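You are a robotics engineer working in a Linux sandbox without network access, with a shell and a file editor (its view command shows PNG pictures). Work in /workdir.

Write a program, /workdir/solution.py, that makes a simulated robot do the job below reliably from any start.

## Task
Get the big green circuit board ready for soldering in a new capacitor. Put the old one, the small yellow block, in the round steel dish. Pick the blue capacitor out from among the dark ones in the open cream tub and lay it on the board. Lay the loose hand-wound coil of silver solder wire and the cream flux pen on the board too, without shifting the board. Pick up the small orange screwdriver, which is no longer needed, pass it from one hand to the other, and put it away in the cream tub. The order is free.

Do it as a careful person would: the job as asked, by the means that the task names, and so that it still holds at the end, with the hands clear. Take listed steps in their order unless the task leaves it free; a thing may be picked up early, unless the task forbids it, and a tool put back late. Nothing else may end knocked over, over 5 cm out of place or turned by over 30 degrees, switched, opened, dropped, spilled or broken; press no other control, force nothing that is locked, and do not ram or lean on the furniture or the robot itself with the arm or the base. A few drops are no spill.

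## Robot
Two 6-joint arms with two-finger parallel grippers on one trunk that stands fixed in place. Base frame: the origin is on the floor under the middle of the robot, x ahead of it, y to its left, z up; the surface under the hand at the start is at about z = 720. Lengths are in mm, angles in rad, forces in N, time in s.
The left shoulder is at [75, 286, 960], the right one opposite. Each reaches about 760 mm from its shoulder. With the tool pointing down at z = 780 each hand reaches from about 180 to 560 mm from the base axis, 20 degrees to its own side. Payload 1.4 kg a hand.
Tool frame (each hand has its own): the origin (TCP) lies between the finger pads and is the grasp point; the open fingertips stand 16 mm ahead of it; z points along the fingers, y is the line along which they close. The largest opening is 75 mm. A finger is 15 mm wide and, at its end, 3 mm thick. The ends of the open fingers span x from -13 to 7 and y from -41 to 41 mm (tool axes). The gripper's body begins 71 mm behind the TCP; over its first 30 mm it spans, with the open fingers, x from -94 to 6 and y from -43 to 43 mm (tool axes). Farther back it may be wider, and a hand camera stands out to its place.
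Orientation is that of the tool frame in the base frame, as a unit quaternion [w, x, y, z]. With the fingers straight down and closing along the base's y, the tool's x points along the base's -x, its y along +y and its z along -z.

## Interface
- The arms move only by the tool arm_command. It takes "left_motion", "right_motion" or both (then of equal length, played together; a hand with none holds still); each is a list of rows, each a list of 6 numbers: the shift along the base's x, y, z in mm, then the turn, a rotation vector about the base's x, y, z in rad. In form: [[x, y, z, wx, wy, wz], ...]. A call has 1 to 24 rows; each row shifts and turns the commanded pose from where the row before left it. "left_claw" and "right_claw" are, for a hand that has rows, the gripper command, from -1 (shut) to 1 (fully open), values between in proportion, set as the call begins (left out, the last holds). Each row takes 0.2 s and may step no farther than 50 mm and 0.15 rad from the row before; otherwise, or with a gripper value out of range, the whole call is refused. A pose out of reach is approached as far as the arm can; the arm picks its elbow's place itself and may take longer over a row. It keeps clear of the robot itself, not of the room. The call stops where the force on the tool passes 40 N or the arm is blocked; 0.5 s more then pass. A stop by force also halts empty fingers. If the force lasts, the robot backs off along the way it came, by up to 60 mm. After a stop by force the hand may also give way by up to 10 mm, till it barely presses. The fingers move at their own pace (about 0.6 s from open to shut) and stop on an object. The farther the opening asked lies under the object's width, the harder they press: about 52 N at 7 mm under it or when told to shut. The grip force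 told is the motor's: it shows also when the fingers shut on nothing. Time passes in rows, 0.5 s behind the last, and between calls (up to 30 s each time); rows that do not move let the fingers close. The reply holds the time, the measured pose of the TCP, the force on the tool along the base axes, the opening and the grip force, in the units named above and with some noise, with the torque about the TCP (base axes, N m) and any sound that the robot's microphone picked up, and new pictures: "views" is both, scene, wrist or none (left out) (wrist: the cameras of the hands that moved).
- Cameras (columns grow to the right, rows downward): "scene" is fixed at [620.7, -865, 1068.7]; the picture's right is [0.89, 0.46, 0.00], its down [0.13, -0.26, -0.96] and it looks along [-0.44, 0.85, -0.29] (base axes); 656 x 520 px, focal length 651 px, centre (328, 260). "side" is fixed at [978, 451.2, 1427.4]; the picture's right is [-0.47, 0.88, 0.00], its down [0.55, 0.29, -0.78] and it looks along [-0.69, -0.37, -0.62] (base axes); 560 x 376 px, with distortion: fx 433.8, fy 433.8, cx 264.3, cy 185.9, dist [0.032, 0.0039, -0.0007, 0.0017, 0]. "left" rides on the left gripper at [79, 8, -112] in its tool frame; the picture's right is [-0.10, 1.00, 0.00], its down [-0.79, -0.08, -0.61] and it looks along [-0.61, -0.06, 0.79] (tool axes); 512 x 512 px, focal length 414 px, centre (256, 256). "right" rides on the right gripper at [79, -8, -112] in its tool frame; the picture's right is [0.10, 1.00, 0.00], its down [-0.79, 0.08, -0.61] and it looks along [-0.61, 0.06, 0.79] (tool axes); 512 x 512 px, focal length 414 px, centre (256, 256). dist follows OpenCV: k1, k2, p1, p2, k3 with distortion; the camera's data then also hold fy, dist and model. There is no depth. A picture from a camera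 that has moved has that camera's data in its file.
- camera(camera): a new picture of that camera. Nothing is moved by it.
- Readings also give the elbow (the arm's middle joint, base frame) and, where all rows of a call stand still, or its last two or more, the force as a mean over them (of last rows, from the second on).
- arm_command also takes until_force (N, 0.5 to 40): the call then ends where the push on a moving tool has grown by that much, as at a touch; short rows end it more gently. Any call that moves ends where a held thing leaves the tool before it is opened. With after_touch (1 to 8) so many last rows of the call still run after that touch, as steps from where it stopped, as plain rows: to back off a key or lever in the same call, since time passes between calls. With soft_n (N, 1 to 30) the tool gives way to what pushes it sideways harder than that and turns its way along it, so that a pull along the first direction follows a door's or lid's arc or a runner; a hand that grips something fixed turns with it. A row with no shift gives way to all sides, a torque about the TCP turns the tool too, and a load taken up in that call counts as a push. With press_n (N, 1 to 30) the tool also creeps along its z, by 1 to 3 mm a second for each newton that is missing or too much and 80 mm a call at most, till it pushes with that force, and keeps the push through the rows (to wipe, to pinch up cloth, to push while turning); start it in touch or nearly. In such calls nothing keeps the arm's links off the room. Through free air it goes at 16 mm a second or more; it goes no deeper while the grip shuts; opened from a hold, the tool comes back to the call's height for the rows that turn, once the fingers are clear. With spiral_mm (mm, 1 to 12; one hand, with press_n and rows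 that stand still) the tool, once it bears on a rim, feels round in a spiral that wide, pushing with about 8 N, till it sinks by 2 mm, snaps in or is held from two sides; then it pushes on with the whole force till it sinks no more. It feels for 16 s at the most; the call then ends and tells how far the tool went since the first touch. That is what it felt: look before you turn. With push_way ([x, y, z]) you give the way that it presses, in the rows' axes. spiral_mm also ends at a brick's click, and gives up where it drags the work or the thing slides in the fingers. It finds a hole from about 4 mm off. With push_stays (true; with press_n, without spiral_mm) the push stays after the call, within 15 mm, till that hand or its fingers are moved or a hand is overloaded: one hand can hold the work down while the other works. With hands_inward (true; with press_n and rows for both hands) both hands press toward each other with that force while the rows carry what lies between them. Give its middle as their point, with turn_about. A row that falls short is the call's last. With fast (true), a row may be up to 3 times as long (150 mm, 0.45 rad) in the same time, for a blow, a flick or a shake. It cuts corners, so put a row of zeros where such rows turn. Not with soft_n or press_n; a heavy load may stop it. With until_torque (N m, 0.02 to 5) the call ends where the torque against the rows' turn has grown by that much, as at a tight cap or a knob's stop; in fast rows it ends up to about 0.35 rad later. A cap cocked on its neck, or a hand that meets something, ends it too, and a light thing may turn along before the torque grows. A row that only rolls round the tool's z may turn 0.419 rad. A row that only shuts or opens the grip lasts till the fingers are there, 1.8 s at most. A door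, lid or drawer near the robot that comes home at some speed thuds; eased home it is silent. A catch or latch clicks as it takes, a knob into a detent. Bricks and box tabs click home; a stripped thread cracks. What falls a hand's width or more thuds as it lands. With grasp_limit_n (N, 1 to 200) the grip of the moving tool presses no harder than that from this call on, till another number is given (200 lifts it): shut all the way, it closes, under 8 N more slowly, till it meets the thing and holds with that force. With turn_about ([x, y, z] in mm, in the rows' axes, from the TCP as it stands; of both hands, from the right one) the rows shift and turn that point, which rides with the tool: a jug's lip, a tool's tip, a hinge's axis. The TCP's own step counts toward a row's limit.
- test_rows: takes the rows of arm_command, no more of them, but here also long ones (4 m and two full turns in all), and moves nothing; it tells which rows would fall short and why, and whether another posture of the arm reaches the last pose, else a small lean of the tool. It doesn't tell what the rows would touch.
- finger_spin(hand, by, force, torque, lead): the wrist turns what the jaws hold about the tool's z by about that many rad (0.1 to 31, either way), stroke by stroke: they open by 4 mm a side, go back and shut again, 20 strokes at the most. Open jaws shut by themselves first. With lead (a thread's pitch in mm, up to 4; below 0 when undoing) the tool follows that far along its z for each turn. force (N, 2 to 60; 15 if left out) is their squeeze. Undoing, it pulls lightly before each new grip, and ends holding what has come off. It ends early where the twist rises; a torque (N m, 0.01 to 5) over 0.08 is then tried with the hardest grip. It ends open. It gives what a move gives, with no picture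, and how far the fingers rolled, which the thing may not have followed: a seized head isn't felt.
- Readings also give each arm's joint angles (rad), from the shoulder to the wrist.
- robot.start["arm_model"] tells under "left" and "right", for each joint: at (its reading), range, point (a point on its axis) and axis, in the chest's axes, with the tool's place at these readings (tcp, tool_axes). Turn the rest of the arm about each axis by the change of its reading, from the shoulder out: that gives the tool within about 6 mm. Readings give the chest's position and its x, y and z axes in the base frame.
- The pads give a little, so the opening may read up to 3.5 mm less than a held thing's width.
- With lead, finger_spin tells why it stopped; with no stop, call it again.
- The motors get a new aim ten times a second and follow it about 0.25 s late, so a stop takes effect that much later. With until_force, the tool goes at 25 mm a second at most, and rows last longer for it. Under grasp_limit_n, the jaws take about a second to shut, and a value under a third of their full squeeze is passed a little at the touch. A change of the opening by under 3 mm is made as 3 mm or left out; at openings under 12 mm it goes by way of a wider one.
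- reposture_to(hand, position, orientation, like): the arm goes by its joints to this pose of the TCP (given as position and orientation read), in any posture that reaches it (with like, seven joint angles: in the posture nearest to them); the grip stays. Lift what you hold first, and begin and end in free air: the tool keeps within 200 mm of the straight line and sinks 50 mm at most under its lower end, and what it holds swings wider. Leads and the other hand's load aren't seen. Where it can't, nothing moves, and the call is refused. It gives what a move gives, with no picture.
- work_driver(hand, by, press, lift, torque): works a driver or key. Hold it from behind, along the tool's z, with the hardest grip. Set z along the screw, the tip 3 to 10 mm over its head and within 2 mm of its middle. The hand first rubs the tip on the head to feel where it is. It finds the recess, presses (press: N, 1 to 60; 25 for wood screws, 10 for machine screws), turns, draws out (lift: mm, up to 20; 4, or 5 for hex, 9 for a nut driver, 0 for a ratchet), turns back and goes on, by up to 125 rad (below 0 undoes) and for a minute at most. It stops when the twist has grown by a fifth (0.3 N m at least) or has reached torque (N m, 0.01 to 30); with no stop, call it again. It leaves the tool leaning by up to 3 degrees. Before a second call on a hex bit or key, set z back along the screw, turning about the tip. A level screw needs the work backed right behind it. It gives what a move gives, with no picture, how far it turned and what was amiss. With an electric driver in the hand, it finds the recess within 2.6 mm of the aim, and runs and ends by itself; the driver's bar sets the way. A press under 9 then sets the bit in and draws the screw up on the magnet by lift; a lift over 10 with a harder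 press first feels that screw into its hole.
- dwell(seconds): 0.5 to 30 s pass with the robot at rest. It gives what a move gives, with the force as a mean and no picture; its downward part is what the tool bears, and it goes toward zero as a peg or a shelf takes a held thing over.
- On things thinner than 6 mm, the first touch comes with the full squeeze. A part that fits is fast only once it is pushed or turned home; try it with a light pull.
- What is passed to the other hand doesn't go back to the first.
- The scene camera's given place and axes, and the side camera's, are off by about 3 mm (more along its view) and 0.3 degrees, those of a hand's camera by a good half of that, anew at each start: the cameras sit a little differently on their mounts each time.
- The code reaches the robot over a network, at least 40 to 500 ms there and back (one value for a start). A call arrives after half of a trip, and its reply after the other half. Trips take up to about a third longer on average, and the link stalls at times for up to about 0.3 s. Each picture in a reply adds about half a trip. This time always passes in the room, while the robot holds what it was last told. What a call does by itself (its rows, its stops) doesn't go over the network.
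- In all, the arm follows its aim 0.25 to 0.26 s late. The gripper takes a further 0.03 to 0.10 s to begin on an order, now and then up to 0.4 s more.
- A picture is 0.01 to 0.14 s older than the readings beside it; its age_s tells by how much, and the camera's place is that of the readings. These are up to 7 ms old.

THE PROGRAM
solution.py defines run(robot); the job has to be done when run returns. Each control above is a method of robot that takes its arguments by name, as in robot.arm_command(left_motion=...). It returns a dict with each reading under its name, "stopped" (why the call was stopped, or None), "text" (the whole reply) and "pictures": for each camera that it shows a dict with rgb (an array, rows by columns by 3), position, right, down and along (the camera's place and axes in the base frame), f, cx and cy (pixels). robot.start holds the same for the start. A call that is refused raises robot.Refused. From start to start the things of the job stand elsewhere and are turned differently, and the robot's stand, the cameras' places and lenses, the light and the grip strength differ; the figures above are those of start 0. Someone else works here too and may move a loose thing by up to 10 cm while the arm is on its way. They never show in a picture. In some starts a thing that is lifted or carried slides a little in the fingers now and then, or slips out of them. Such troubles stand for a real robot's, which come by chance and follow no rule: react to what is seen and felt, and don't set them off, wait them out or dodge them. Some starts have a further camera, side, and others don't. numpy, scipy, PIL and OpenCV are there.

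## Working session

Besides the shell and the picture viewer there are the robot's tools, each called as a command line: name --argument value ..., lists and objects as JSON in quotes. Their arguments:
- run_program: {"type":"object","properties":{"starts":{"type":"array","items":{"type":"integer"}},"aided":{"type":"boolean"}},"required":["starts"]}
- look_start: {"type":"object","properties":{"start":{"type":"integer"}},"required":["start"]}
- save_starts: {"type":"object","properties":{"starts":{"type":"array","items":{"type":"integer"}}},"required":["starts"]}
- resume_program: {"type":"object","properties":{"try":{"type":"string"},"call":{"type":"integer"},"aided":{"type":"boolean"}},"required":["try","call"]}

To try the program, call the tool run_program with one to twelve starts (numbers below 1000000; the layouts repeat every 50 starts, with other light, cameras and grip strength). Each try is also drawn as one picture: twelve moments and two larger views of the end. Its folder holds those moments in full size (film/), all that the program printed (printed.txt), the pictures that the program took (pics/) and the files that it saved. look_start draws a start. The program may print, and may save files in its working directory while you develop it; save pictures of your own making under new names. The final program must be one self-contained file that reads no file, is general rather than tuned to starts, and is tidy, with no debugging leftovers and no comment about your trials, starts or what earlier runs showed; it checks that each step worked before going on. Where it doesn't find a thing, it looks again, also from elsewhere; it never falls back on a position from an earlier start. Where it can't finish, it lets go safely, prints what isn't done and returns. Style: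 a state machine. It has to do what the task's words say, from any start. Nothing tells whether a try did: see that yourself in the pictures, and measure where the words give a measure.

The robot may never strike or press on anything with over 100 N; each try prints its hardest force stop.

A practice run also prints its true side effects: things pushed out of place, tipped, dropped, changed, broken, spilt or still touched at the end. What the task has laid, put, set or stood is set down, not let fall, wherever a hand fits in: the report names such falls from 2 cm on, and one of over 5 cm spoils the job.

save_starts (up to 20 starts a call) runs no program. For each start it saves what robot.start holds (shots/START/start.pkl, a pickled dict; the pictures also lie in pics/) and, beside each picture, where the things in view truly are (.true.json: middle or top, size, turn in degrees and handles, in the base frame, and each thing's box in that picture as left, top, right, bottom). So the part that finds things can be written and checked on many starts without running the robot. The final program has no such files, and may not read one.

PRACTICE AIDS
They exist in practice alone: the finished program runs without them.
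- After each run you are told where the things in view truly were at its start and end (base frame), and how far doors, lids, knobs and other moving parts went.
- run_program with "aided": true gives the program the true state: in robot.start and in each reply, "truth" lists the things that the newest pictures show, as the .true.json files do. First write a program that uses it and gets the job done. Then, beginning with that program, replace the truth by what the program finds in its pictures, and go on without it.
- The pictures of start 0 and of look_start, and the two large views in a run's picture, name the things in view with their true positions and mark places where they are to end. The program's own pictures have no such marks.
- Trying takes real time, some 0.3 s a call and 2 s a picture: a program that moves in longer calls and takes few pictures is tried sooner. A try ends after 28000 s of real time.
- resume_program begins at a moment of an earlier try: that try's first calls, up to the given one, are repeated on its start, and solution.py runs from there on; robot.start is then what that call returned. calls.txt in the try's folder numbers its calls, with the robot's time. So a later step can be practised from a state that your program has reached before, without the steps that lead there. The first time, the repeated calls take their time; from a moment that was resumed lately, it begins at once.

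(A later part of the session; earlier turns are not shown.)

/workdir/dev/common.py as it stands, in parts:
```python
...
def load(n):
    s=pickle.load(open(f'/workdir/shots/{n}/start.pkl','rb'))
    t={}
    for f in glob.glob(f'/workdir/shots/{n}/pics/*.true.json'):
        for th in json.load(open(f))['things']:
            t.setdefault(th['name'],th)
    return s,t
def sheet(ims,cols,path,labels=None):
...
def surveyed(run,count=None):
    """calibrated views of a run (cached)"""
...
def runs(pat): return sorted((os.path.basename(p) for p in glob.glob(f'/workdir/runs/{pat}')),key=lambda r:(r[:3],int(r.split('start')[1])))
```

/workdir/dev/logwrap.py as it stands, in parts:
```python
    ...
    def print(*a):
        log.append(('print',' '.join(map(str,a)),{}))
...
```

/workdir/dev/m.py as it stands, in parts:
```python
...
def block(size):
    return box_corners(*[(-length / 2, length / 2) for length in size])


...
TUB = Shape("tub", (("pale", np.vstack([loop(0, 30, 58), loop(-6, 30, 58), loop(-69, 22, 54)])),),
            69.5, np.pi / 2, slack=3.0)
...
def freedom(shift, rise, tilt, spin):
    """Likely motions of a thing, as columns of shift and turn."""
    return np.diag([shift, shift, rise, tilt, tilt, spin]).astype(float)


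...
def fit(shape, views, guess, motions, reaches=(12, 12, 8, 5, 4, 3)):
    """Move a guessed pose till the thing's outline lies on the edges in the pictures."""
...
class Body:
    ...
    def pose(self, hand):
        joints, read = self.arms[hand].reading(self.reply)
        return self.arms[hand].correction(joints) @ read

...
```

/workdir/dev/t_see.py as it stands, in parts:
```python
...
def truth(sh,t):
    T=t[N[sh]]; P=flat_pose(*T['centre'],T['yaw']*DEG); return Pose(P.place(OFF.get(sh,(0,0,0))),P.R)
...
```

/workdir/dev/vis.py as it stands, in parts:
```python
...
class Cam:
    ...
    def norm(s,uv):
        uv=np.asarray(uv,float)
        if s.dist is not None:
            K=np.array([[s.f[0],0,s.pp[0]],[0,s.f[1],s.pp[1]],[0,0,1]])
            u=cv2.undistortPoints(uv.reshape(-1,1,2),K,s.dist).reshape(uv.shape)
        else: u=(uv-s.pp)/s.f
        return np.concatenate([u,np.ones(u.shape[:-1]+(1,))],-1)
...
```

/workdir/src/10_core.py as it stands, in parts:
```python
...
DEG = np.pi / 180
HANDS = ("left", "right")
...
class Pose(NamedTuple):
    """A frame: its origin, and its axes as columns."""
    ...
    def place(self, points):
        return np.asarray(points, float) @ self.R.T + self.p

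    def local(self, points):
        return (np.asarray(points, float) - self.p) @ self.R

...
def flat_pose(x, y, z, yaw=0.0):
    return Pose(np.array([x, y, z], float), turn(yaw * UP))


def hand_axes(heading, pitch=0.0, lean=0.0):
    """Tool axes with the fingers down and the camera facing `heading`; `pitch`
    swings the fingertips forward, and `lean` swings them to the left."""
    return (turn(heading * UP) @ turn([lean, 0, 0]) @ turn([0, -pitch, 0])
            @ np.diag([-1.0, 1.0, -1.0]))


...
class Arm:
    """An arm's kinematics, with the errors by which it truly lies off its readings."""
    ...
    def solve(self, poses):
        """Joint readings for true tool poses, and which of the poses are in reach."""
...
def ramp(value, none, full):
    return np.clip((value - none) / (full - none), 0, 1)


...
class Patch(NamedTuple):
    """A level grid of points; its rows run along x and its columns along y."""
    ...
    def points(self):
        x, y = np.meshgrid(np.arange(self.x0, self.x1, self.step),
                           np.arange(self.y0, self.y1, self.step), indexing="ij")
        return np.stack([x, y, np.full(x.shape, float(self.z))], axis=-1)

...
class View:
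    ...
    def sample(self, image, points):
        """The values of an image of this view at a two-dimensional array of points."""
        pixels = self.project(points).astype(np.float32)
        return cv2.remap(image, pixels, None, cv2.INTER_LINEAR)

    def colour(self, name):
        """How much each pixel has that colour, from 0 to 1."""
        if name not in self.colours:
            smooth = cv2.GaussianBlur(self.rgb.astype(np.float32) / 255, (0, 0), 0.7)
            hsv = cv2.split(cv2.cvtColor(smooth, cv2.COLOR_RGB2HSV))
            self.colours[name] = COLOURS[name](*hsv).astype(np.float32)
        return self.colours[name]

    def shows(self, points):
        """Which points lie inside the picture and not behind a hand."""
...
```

```bash
cd /workdir/dev && cat > t_heap.py <<'E'
from common import *; from m import *; from t_see import *
import time
def heap(tub,views):
    c=np.arange(-78,79,3.0); zs=np.arange(2,46,3.0)
    X,Y,Z=np.meshgrid(c,c,zs-66.5,indexing='ij'); loc=np.stack([X,Y,Z],-1).reshape(-1,len(zs),3); P=tub.place(loc)
    seen=np.zeros(loc.shape[:2]); empty=seen.copy()
    for v in views:
        eye=tub.local(v.pose.p)
        at_rim=loc+(eye-loc)*(-loc[...,2:]/(eye[2]-loc[...,2:]))
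        vis=v.shows(P)&(np.abs(at_rim[...,:2]).max(-1)<78)&(np.abs(at_rim[...,:2]).sum(-1)<140)
        if vis.mean()<0.15: continue
        red=v.sample(cv2.medianBlur(v.rgb[...,0],5),P)
        bright=np.percentile(red[vis],85)
        w=vis*(v.focal[0]/np.linalg.norm(eye))
        seen+=w; empty+=w*ramp(red/bright,0.5,0.62)
    solid=empty<0.25*seen+1e-6
    return 3*np.cumprod(solid,axis=1).sum(1).reshape(len(c),len(c))
ims=[]
for r in runs('007*'):
    b,V,t=surveyed(r); T=truth(TUB,t); S=fit(TUB,V,T,freedom(10,4,0.001,0.1))
    t0=time.time(); H=heap(S.pose,V)
    im=cv2.applyColorMap(cv2.resize((H*5.5).astype(np.uint8),None,fx=6,fy=6,interpolation=0),cv2.COLORMAP_TURBO)[...,::-1].copy()
    for k,th in t.items():
        if 'capacitor' in k and 'yellow' not in k:
            C=T.local(flat_pose(*th['centre'],th['yaw']*DEG).place(block(th['size'])))
            cv2.polylines(im,[cv2.convexHull(((C[:,1::-1]+79.5)*2).astype(np.int32))],True,(255,255,255))
    ims.append(im)
print(time.time()-t0)
sheet(ims,5,'a.png')
E
python t_heap.py
```

```text
0.15727734565734863
```

View /workdir/dev/a.png

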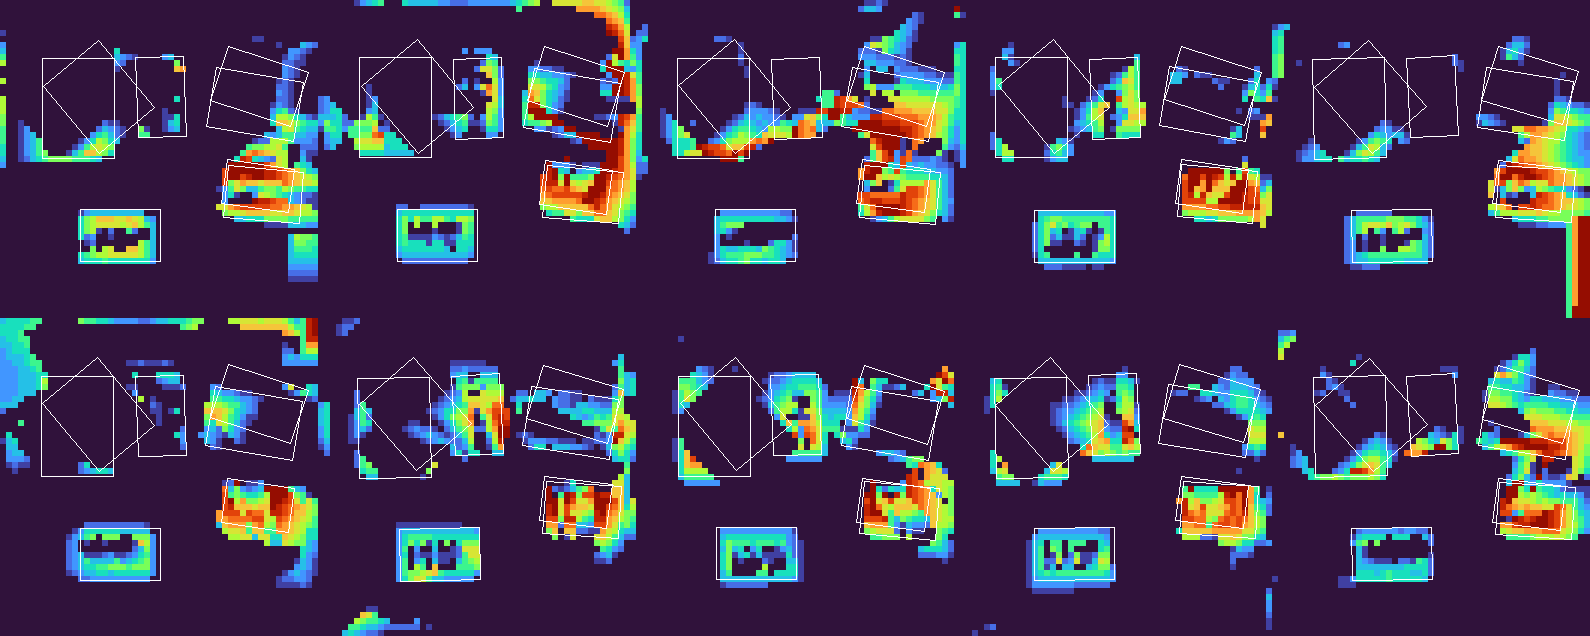

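```bash
cd /workdir/dev && cat > t_x.py <<'E'
from common import *; from m import *; from t_see import *
ims=[]
for r in runs('007*'):
    b,V,t=surveyed(r); T=truth(TUB,t)
    P=T.place(block((150,150,0)))
    W=sorted(V,key=lambda v:-v.shows(P).mean()/np.linalg.norm(v.pose.p-T.p))[:3]
    for v in W:
        g=Patch(-100,100,-100,100,-45,0.8).points()
        ims.append(v.sample(v.rgb,T.place(g)))
sheet(ims,6,'a.png')
E
python t_x.py
```

```text
(no output)
```

View /workdir/dev/a.png

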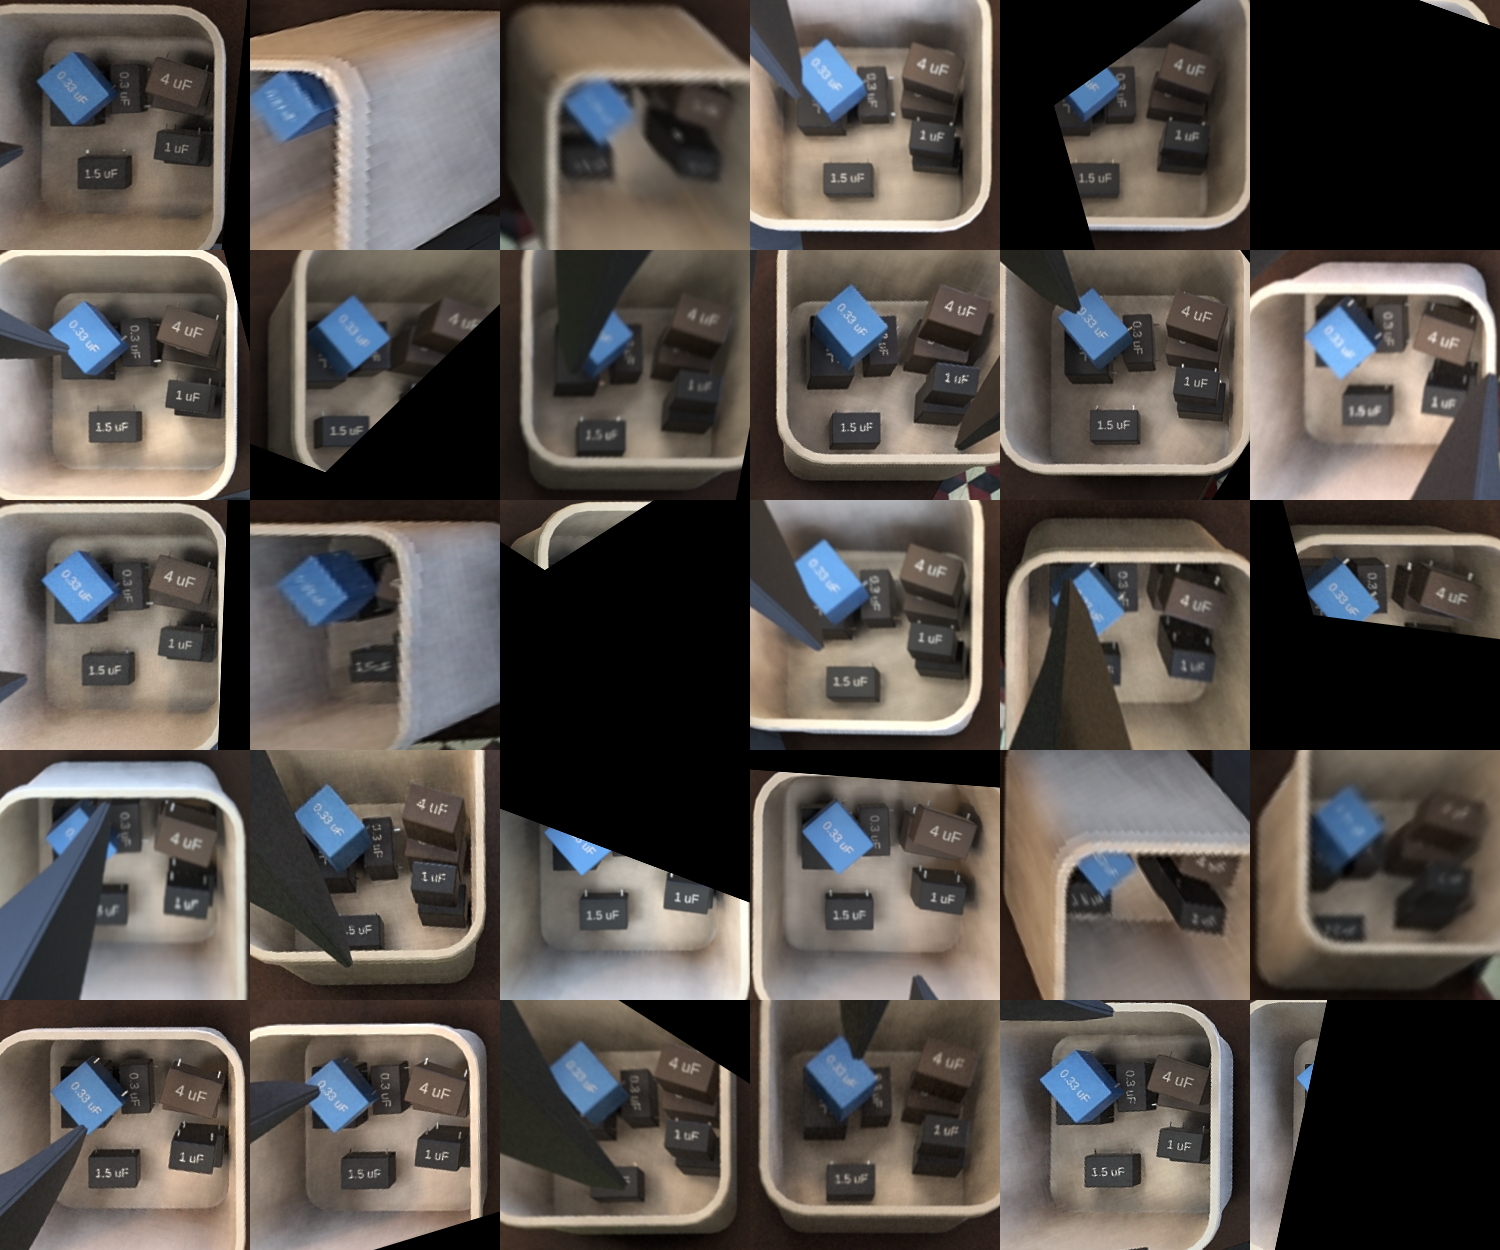

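```bash
cd /workdir/dev && cat > t_heap.py <<'E'
from common import *; from m import *; from t_see import *
import time
def heap(tub,views):
    loc=Patch(-80,81,-80,81,-56,2.0).points(); P=tub.place(loc)
    seen=np.zeros(loc.shape[:2])+0.05; dark=seen*0.3
    for v in views:
        eye=tub.local(v.pose.p)
        at_rim=np.abs(loc+(eye-loc)*(-loc[...,2:]/(eye[2]-loc[...,2:])))
        vis=v.shows(P)&(at_rim.max(-1)<78)&(at_rim.sum(-1)<140)
        if vis.mean()<0.3: continue
        g=cv2.morphologyEx(v.sample(v.rgb[...,1],P),cv2.MORPH_OPEN,np.ones((5,5),np.uint8))
        bright=np.percentile(g[vis],70)
        w=vis*(v.focal[0]/np.linalg.norm(eye))
        seen+=w; dark+=w*np.maximum(ramp(g/bright,0.75,0.5),v.sample(v.colour('blue'),P))
    return dark/seen
ims=[]
for r in runs('007*'):
    b,V,t=surveyed(r); T=truth(TUB,t); S=fit(TUB,V,T,freedom(10,4,0.001,0.1))
    t0=time.time(); H=heap(S.pose,V)
    im=cv2.applyColorMap(cv2.resize((H*255).astype(np.uint8),None,fx=4,fy=4,interpolation=0),cv2.COLORMAP_TURBO)[...,::-1].copy()
    for k,th in t.items():
        if 'capacitor' in k and 'yellow' not in k:
            C=T.local(flat_pose(*th['centre'],th['yaw']*DEG).place(block(th['size'])))
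            cv2.polylines(im,[cv2.convexHull(((C[:,1::-1]+81)*2).astype(np.int32))],True,(255,255,255))
    B=ndimage.gaussian_filter(H**2,3); best=[]
    for x,y,a in itertools.product(range(-60,61,4),range(-60,61,4),range(0,180,5)):
        p=np.array([x,y])+np.outer(np.linspace(-65,65,14),[np.cos(a*DEG),np.sin(a*DEG)])
        if np.linalg.norm(np.maximum(np.abs(p)-52,0),axis=1).max()<17: best.append((ndimage.map_coordinates(B,(p.T+80)/2,order=1).mean(),x,y,a,p))
    p=min(best,key=lambda b:b[0])[-1]
    cv2.polylines(im,[((p[:,::-1]+81)*2).astype(np.int32)],False,(255,0,255),3)
    ims.append(im)
sheet(ims,5,'a.png')
E
python t_heap.py
```

```text
(no output)
```

View /workdir/dev/a.png

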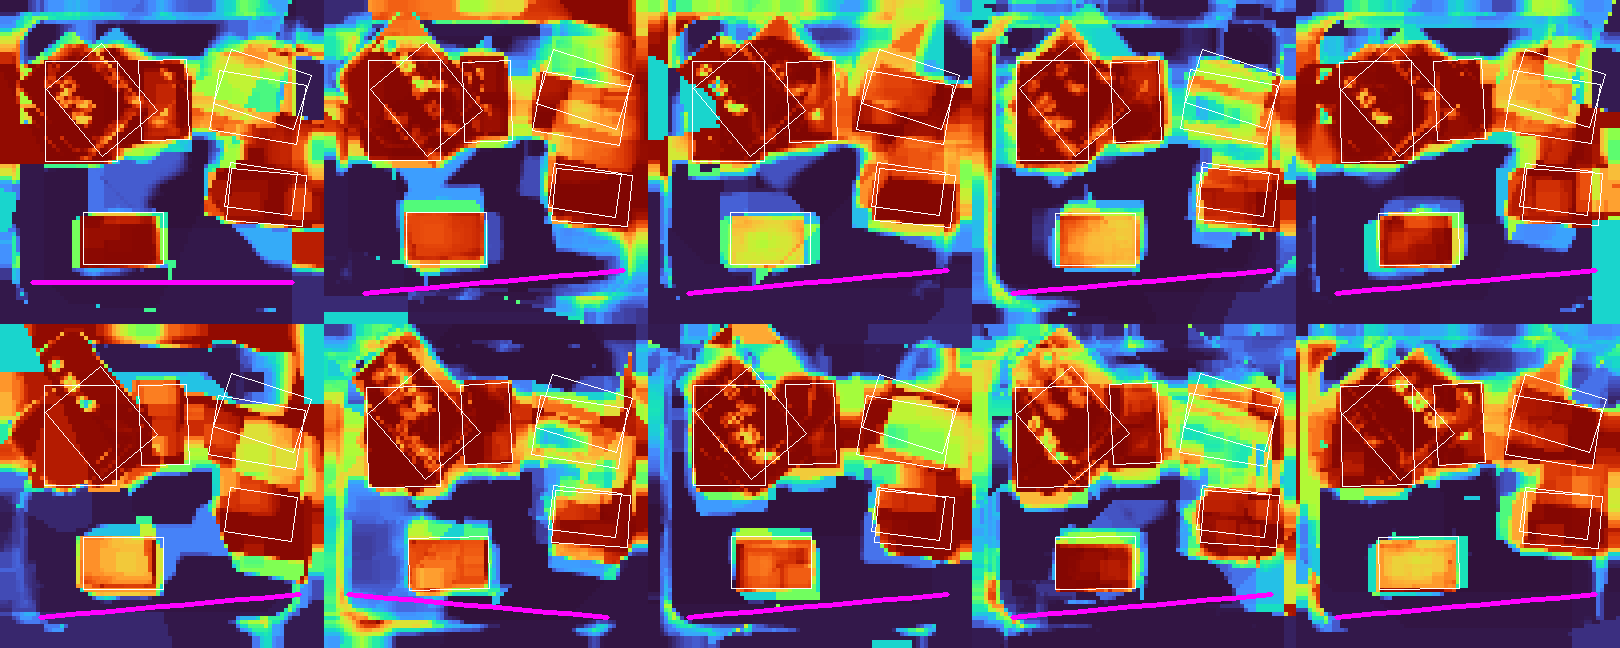

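```bash
cd /workdir/dev && cat > t_x.py <<'E'
from common import *; from m import *
s,t=load(0); A={h:Arm(h,s) for h in HANDS}
for z in (736,770,836):
  print(z,[ (p,int(max(r for r,ok in zip(range(400,720,5),A['right'].solve([Pose(np.array([60+r,-300,z]),hand_axes(0,p*DEG)) for r in range(400,720,5)])[1]) if ok))) for p in (0,10,20,30,35,40)])
# hand-over sites
for y in (-300,-200,-100,0,100,200):
  row=[]
  for x in (300,350,400,450,500):
    best=None
    C=list(itertools.product(range(-60,61,15),(40,55,70)))
    qr,okr=A['right'].solve([Pose(np.array([x,y,840.]),hand_axes(h*DEG,20*DEG,l*DEG)) for h,l in C])
    ql,okl=A['left'].solve([Pose(np.array([x,y,840.]),hand_axes(h*DEG,20*DEG,(l-110)*DEG)) for h,l in C])
    mg=lambda a,q: np.minimum(q-a.limits[0],a.limits[1]-q).min(1)
    M=np.minimum(mg(A['right'],qr),mg(A['left'],ql))*okr*okl
    k=M.argmax(); row.append('%s %.2f'%(C[k],M[k]))
  print(y,row)
E
python t_x.py
```

```text
736 [(0, 485), (10, 525), (20, 570), (30, 610), (35, 630), (40, 650)]
770 [(0, 480), (10, 525), (20, 565), (30, 610), (35, 630), (40, 645)]
836 [(0, 470), (10, 510), (20, 555), (30, 600), (35, 620), (40, 640)]
-300 ['(0, 40) 0.58', '(0, 40) 0.61', '(0, 40) 0.64', '(15, 40) 0.53', '(15, 40) 0.17']
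-200 ['(15, 40) 0.48', '(0, 40) 0.57', '(0, 40) 0.69', '(0, 40) 0.71', '(0, 40) 0.66']
-100 ['(15, 55) 0.47', '(15, 55) 0.56', '(0, 55) 0.68', '(0, 40) 0.71', '(0, 40) 0.81']
0 ['(-15, 40) 0.48', '(0, 55) 0.58', '(0, 55) 0.79', '(0, 55) 0.86', '(0, 55) 0.83']
100 ['(-15, 55) 0.47', '(-15, 55) 0.56', '(0, 55) 0.68', '(0, 70) 0.71', '(0, 70) 0.81']
200 ['(-15, 70) 0.48', '(0, 70) 0.57', '(0, 70) 0.69', '(0, 70) 0.71', '(0, 70) 0.66']
```

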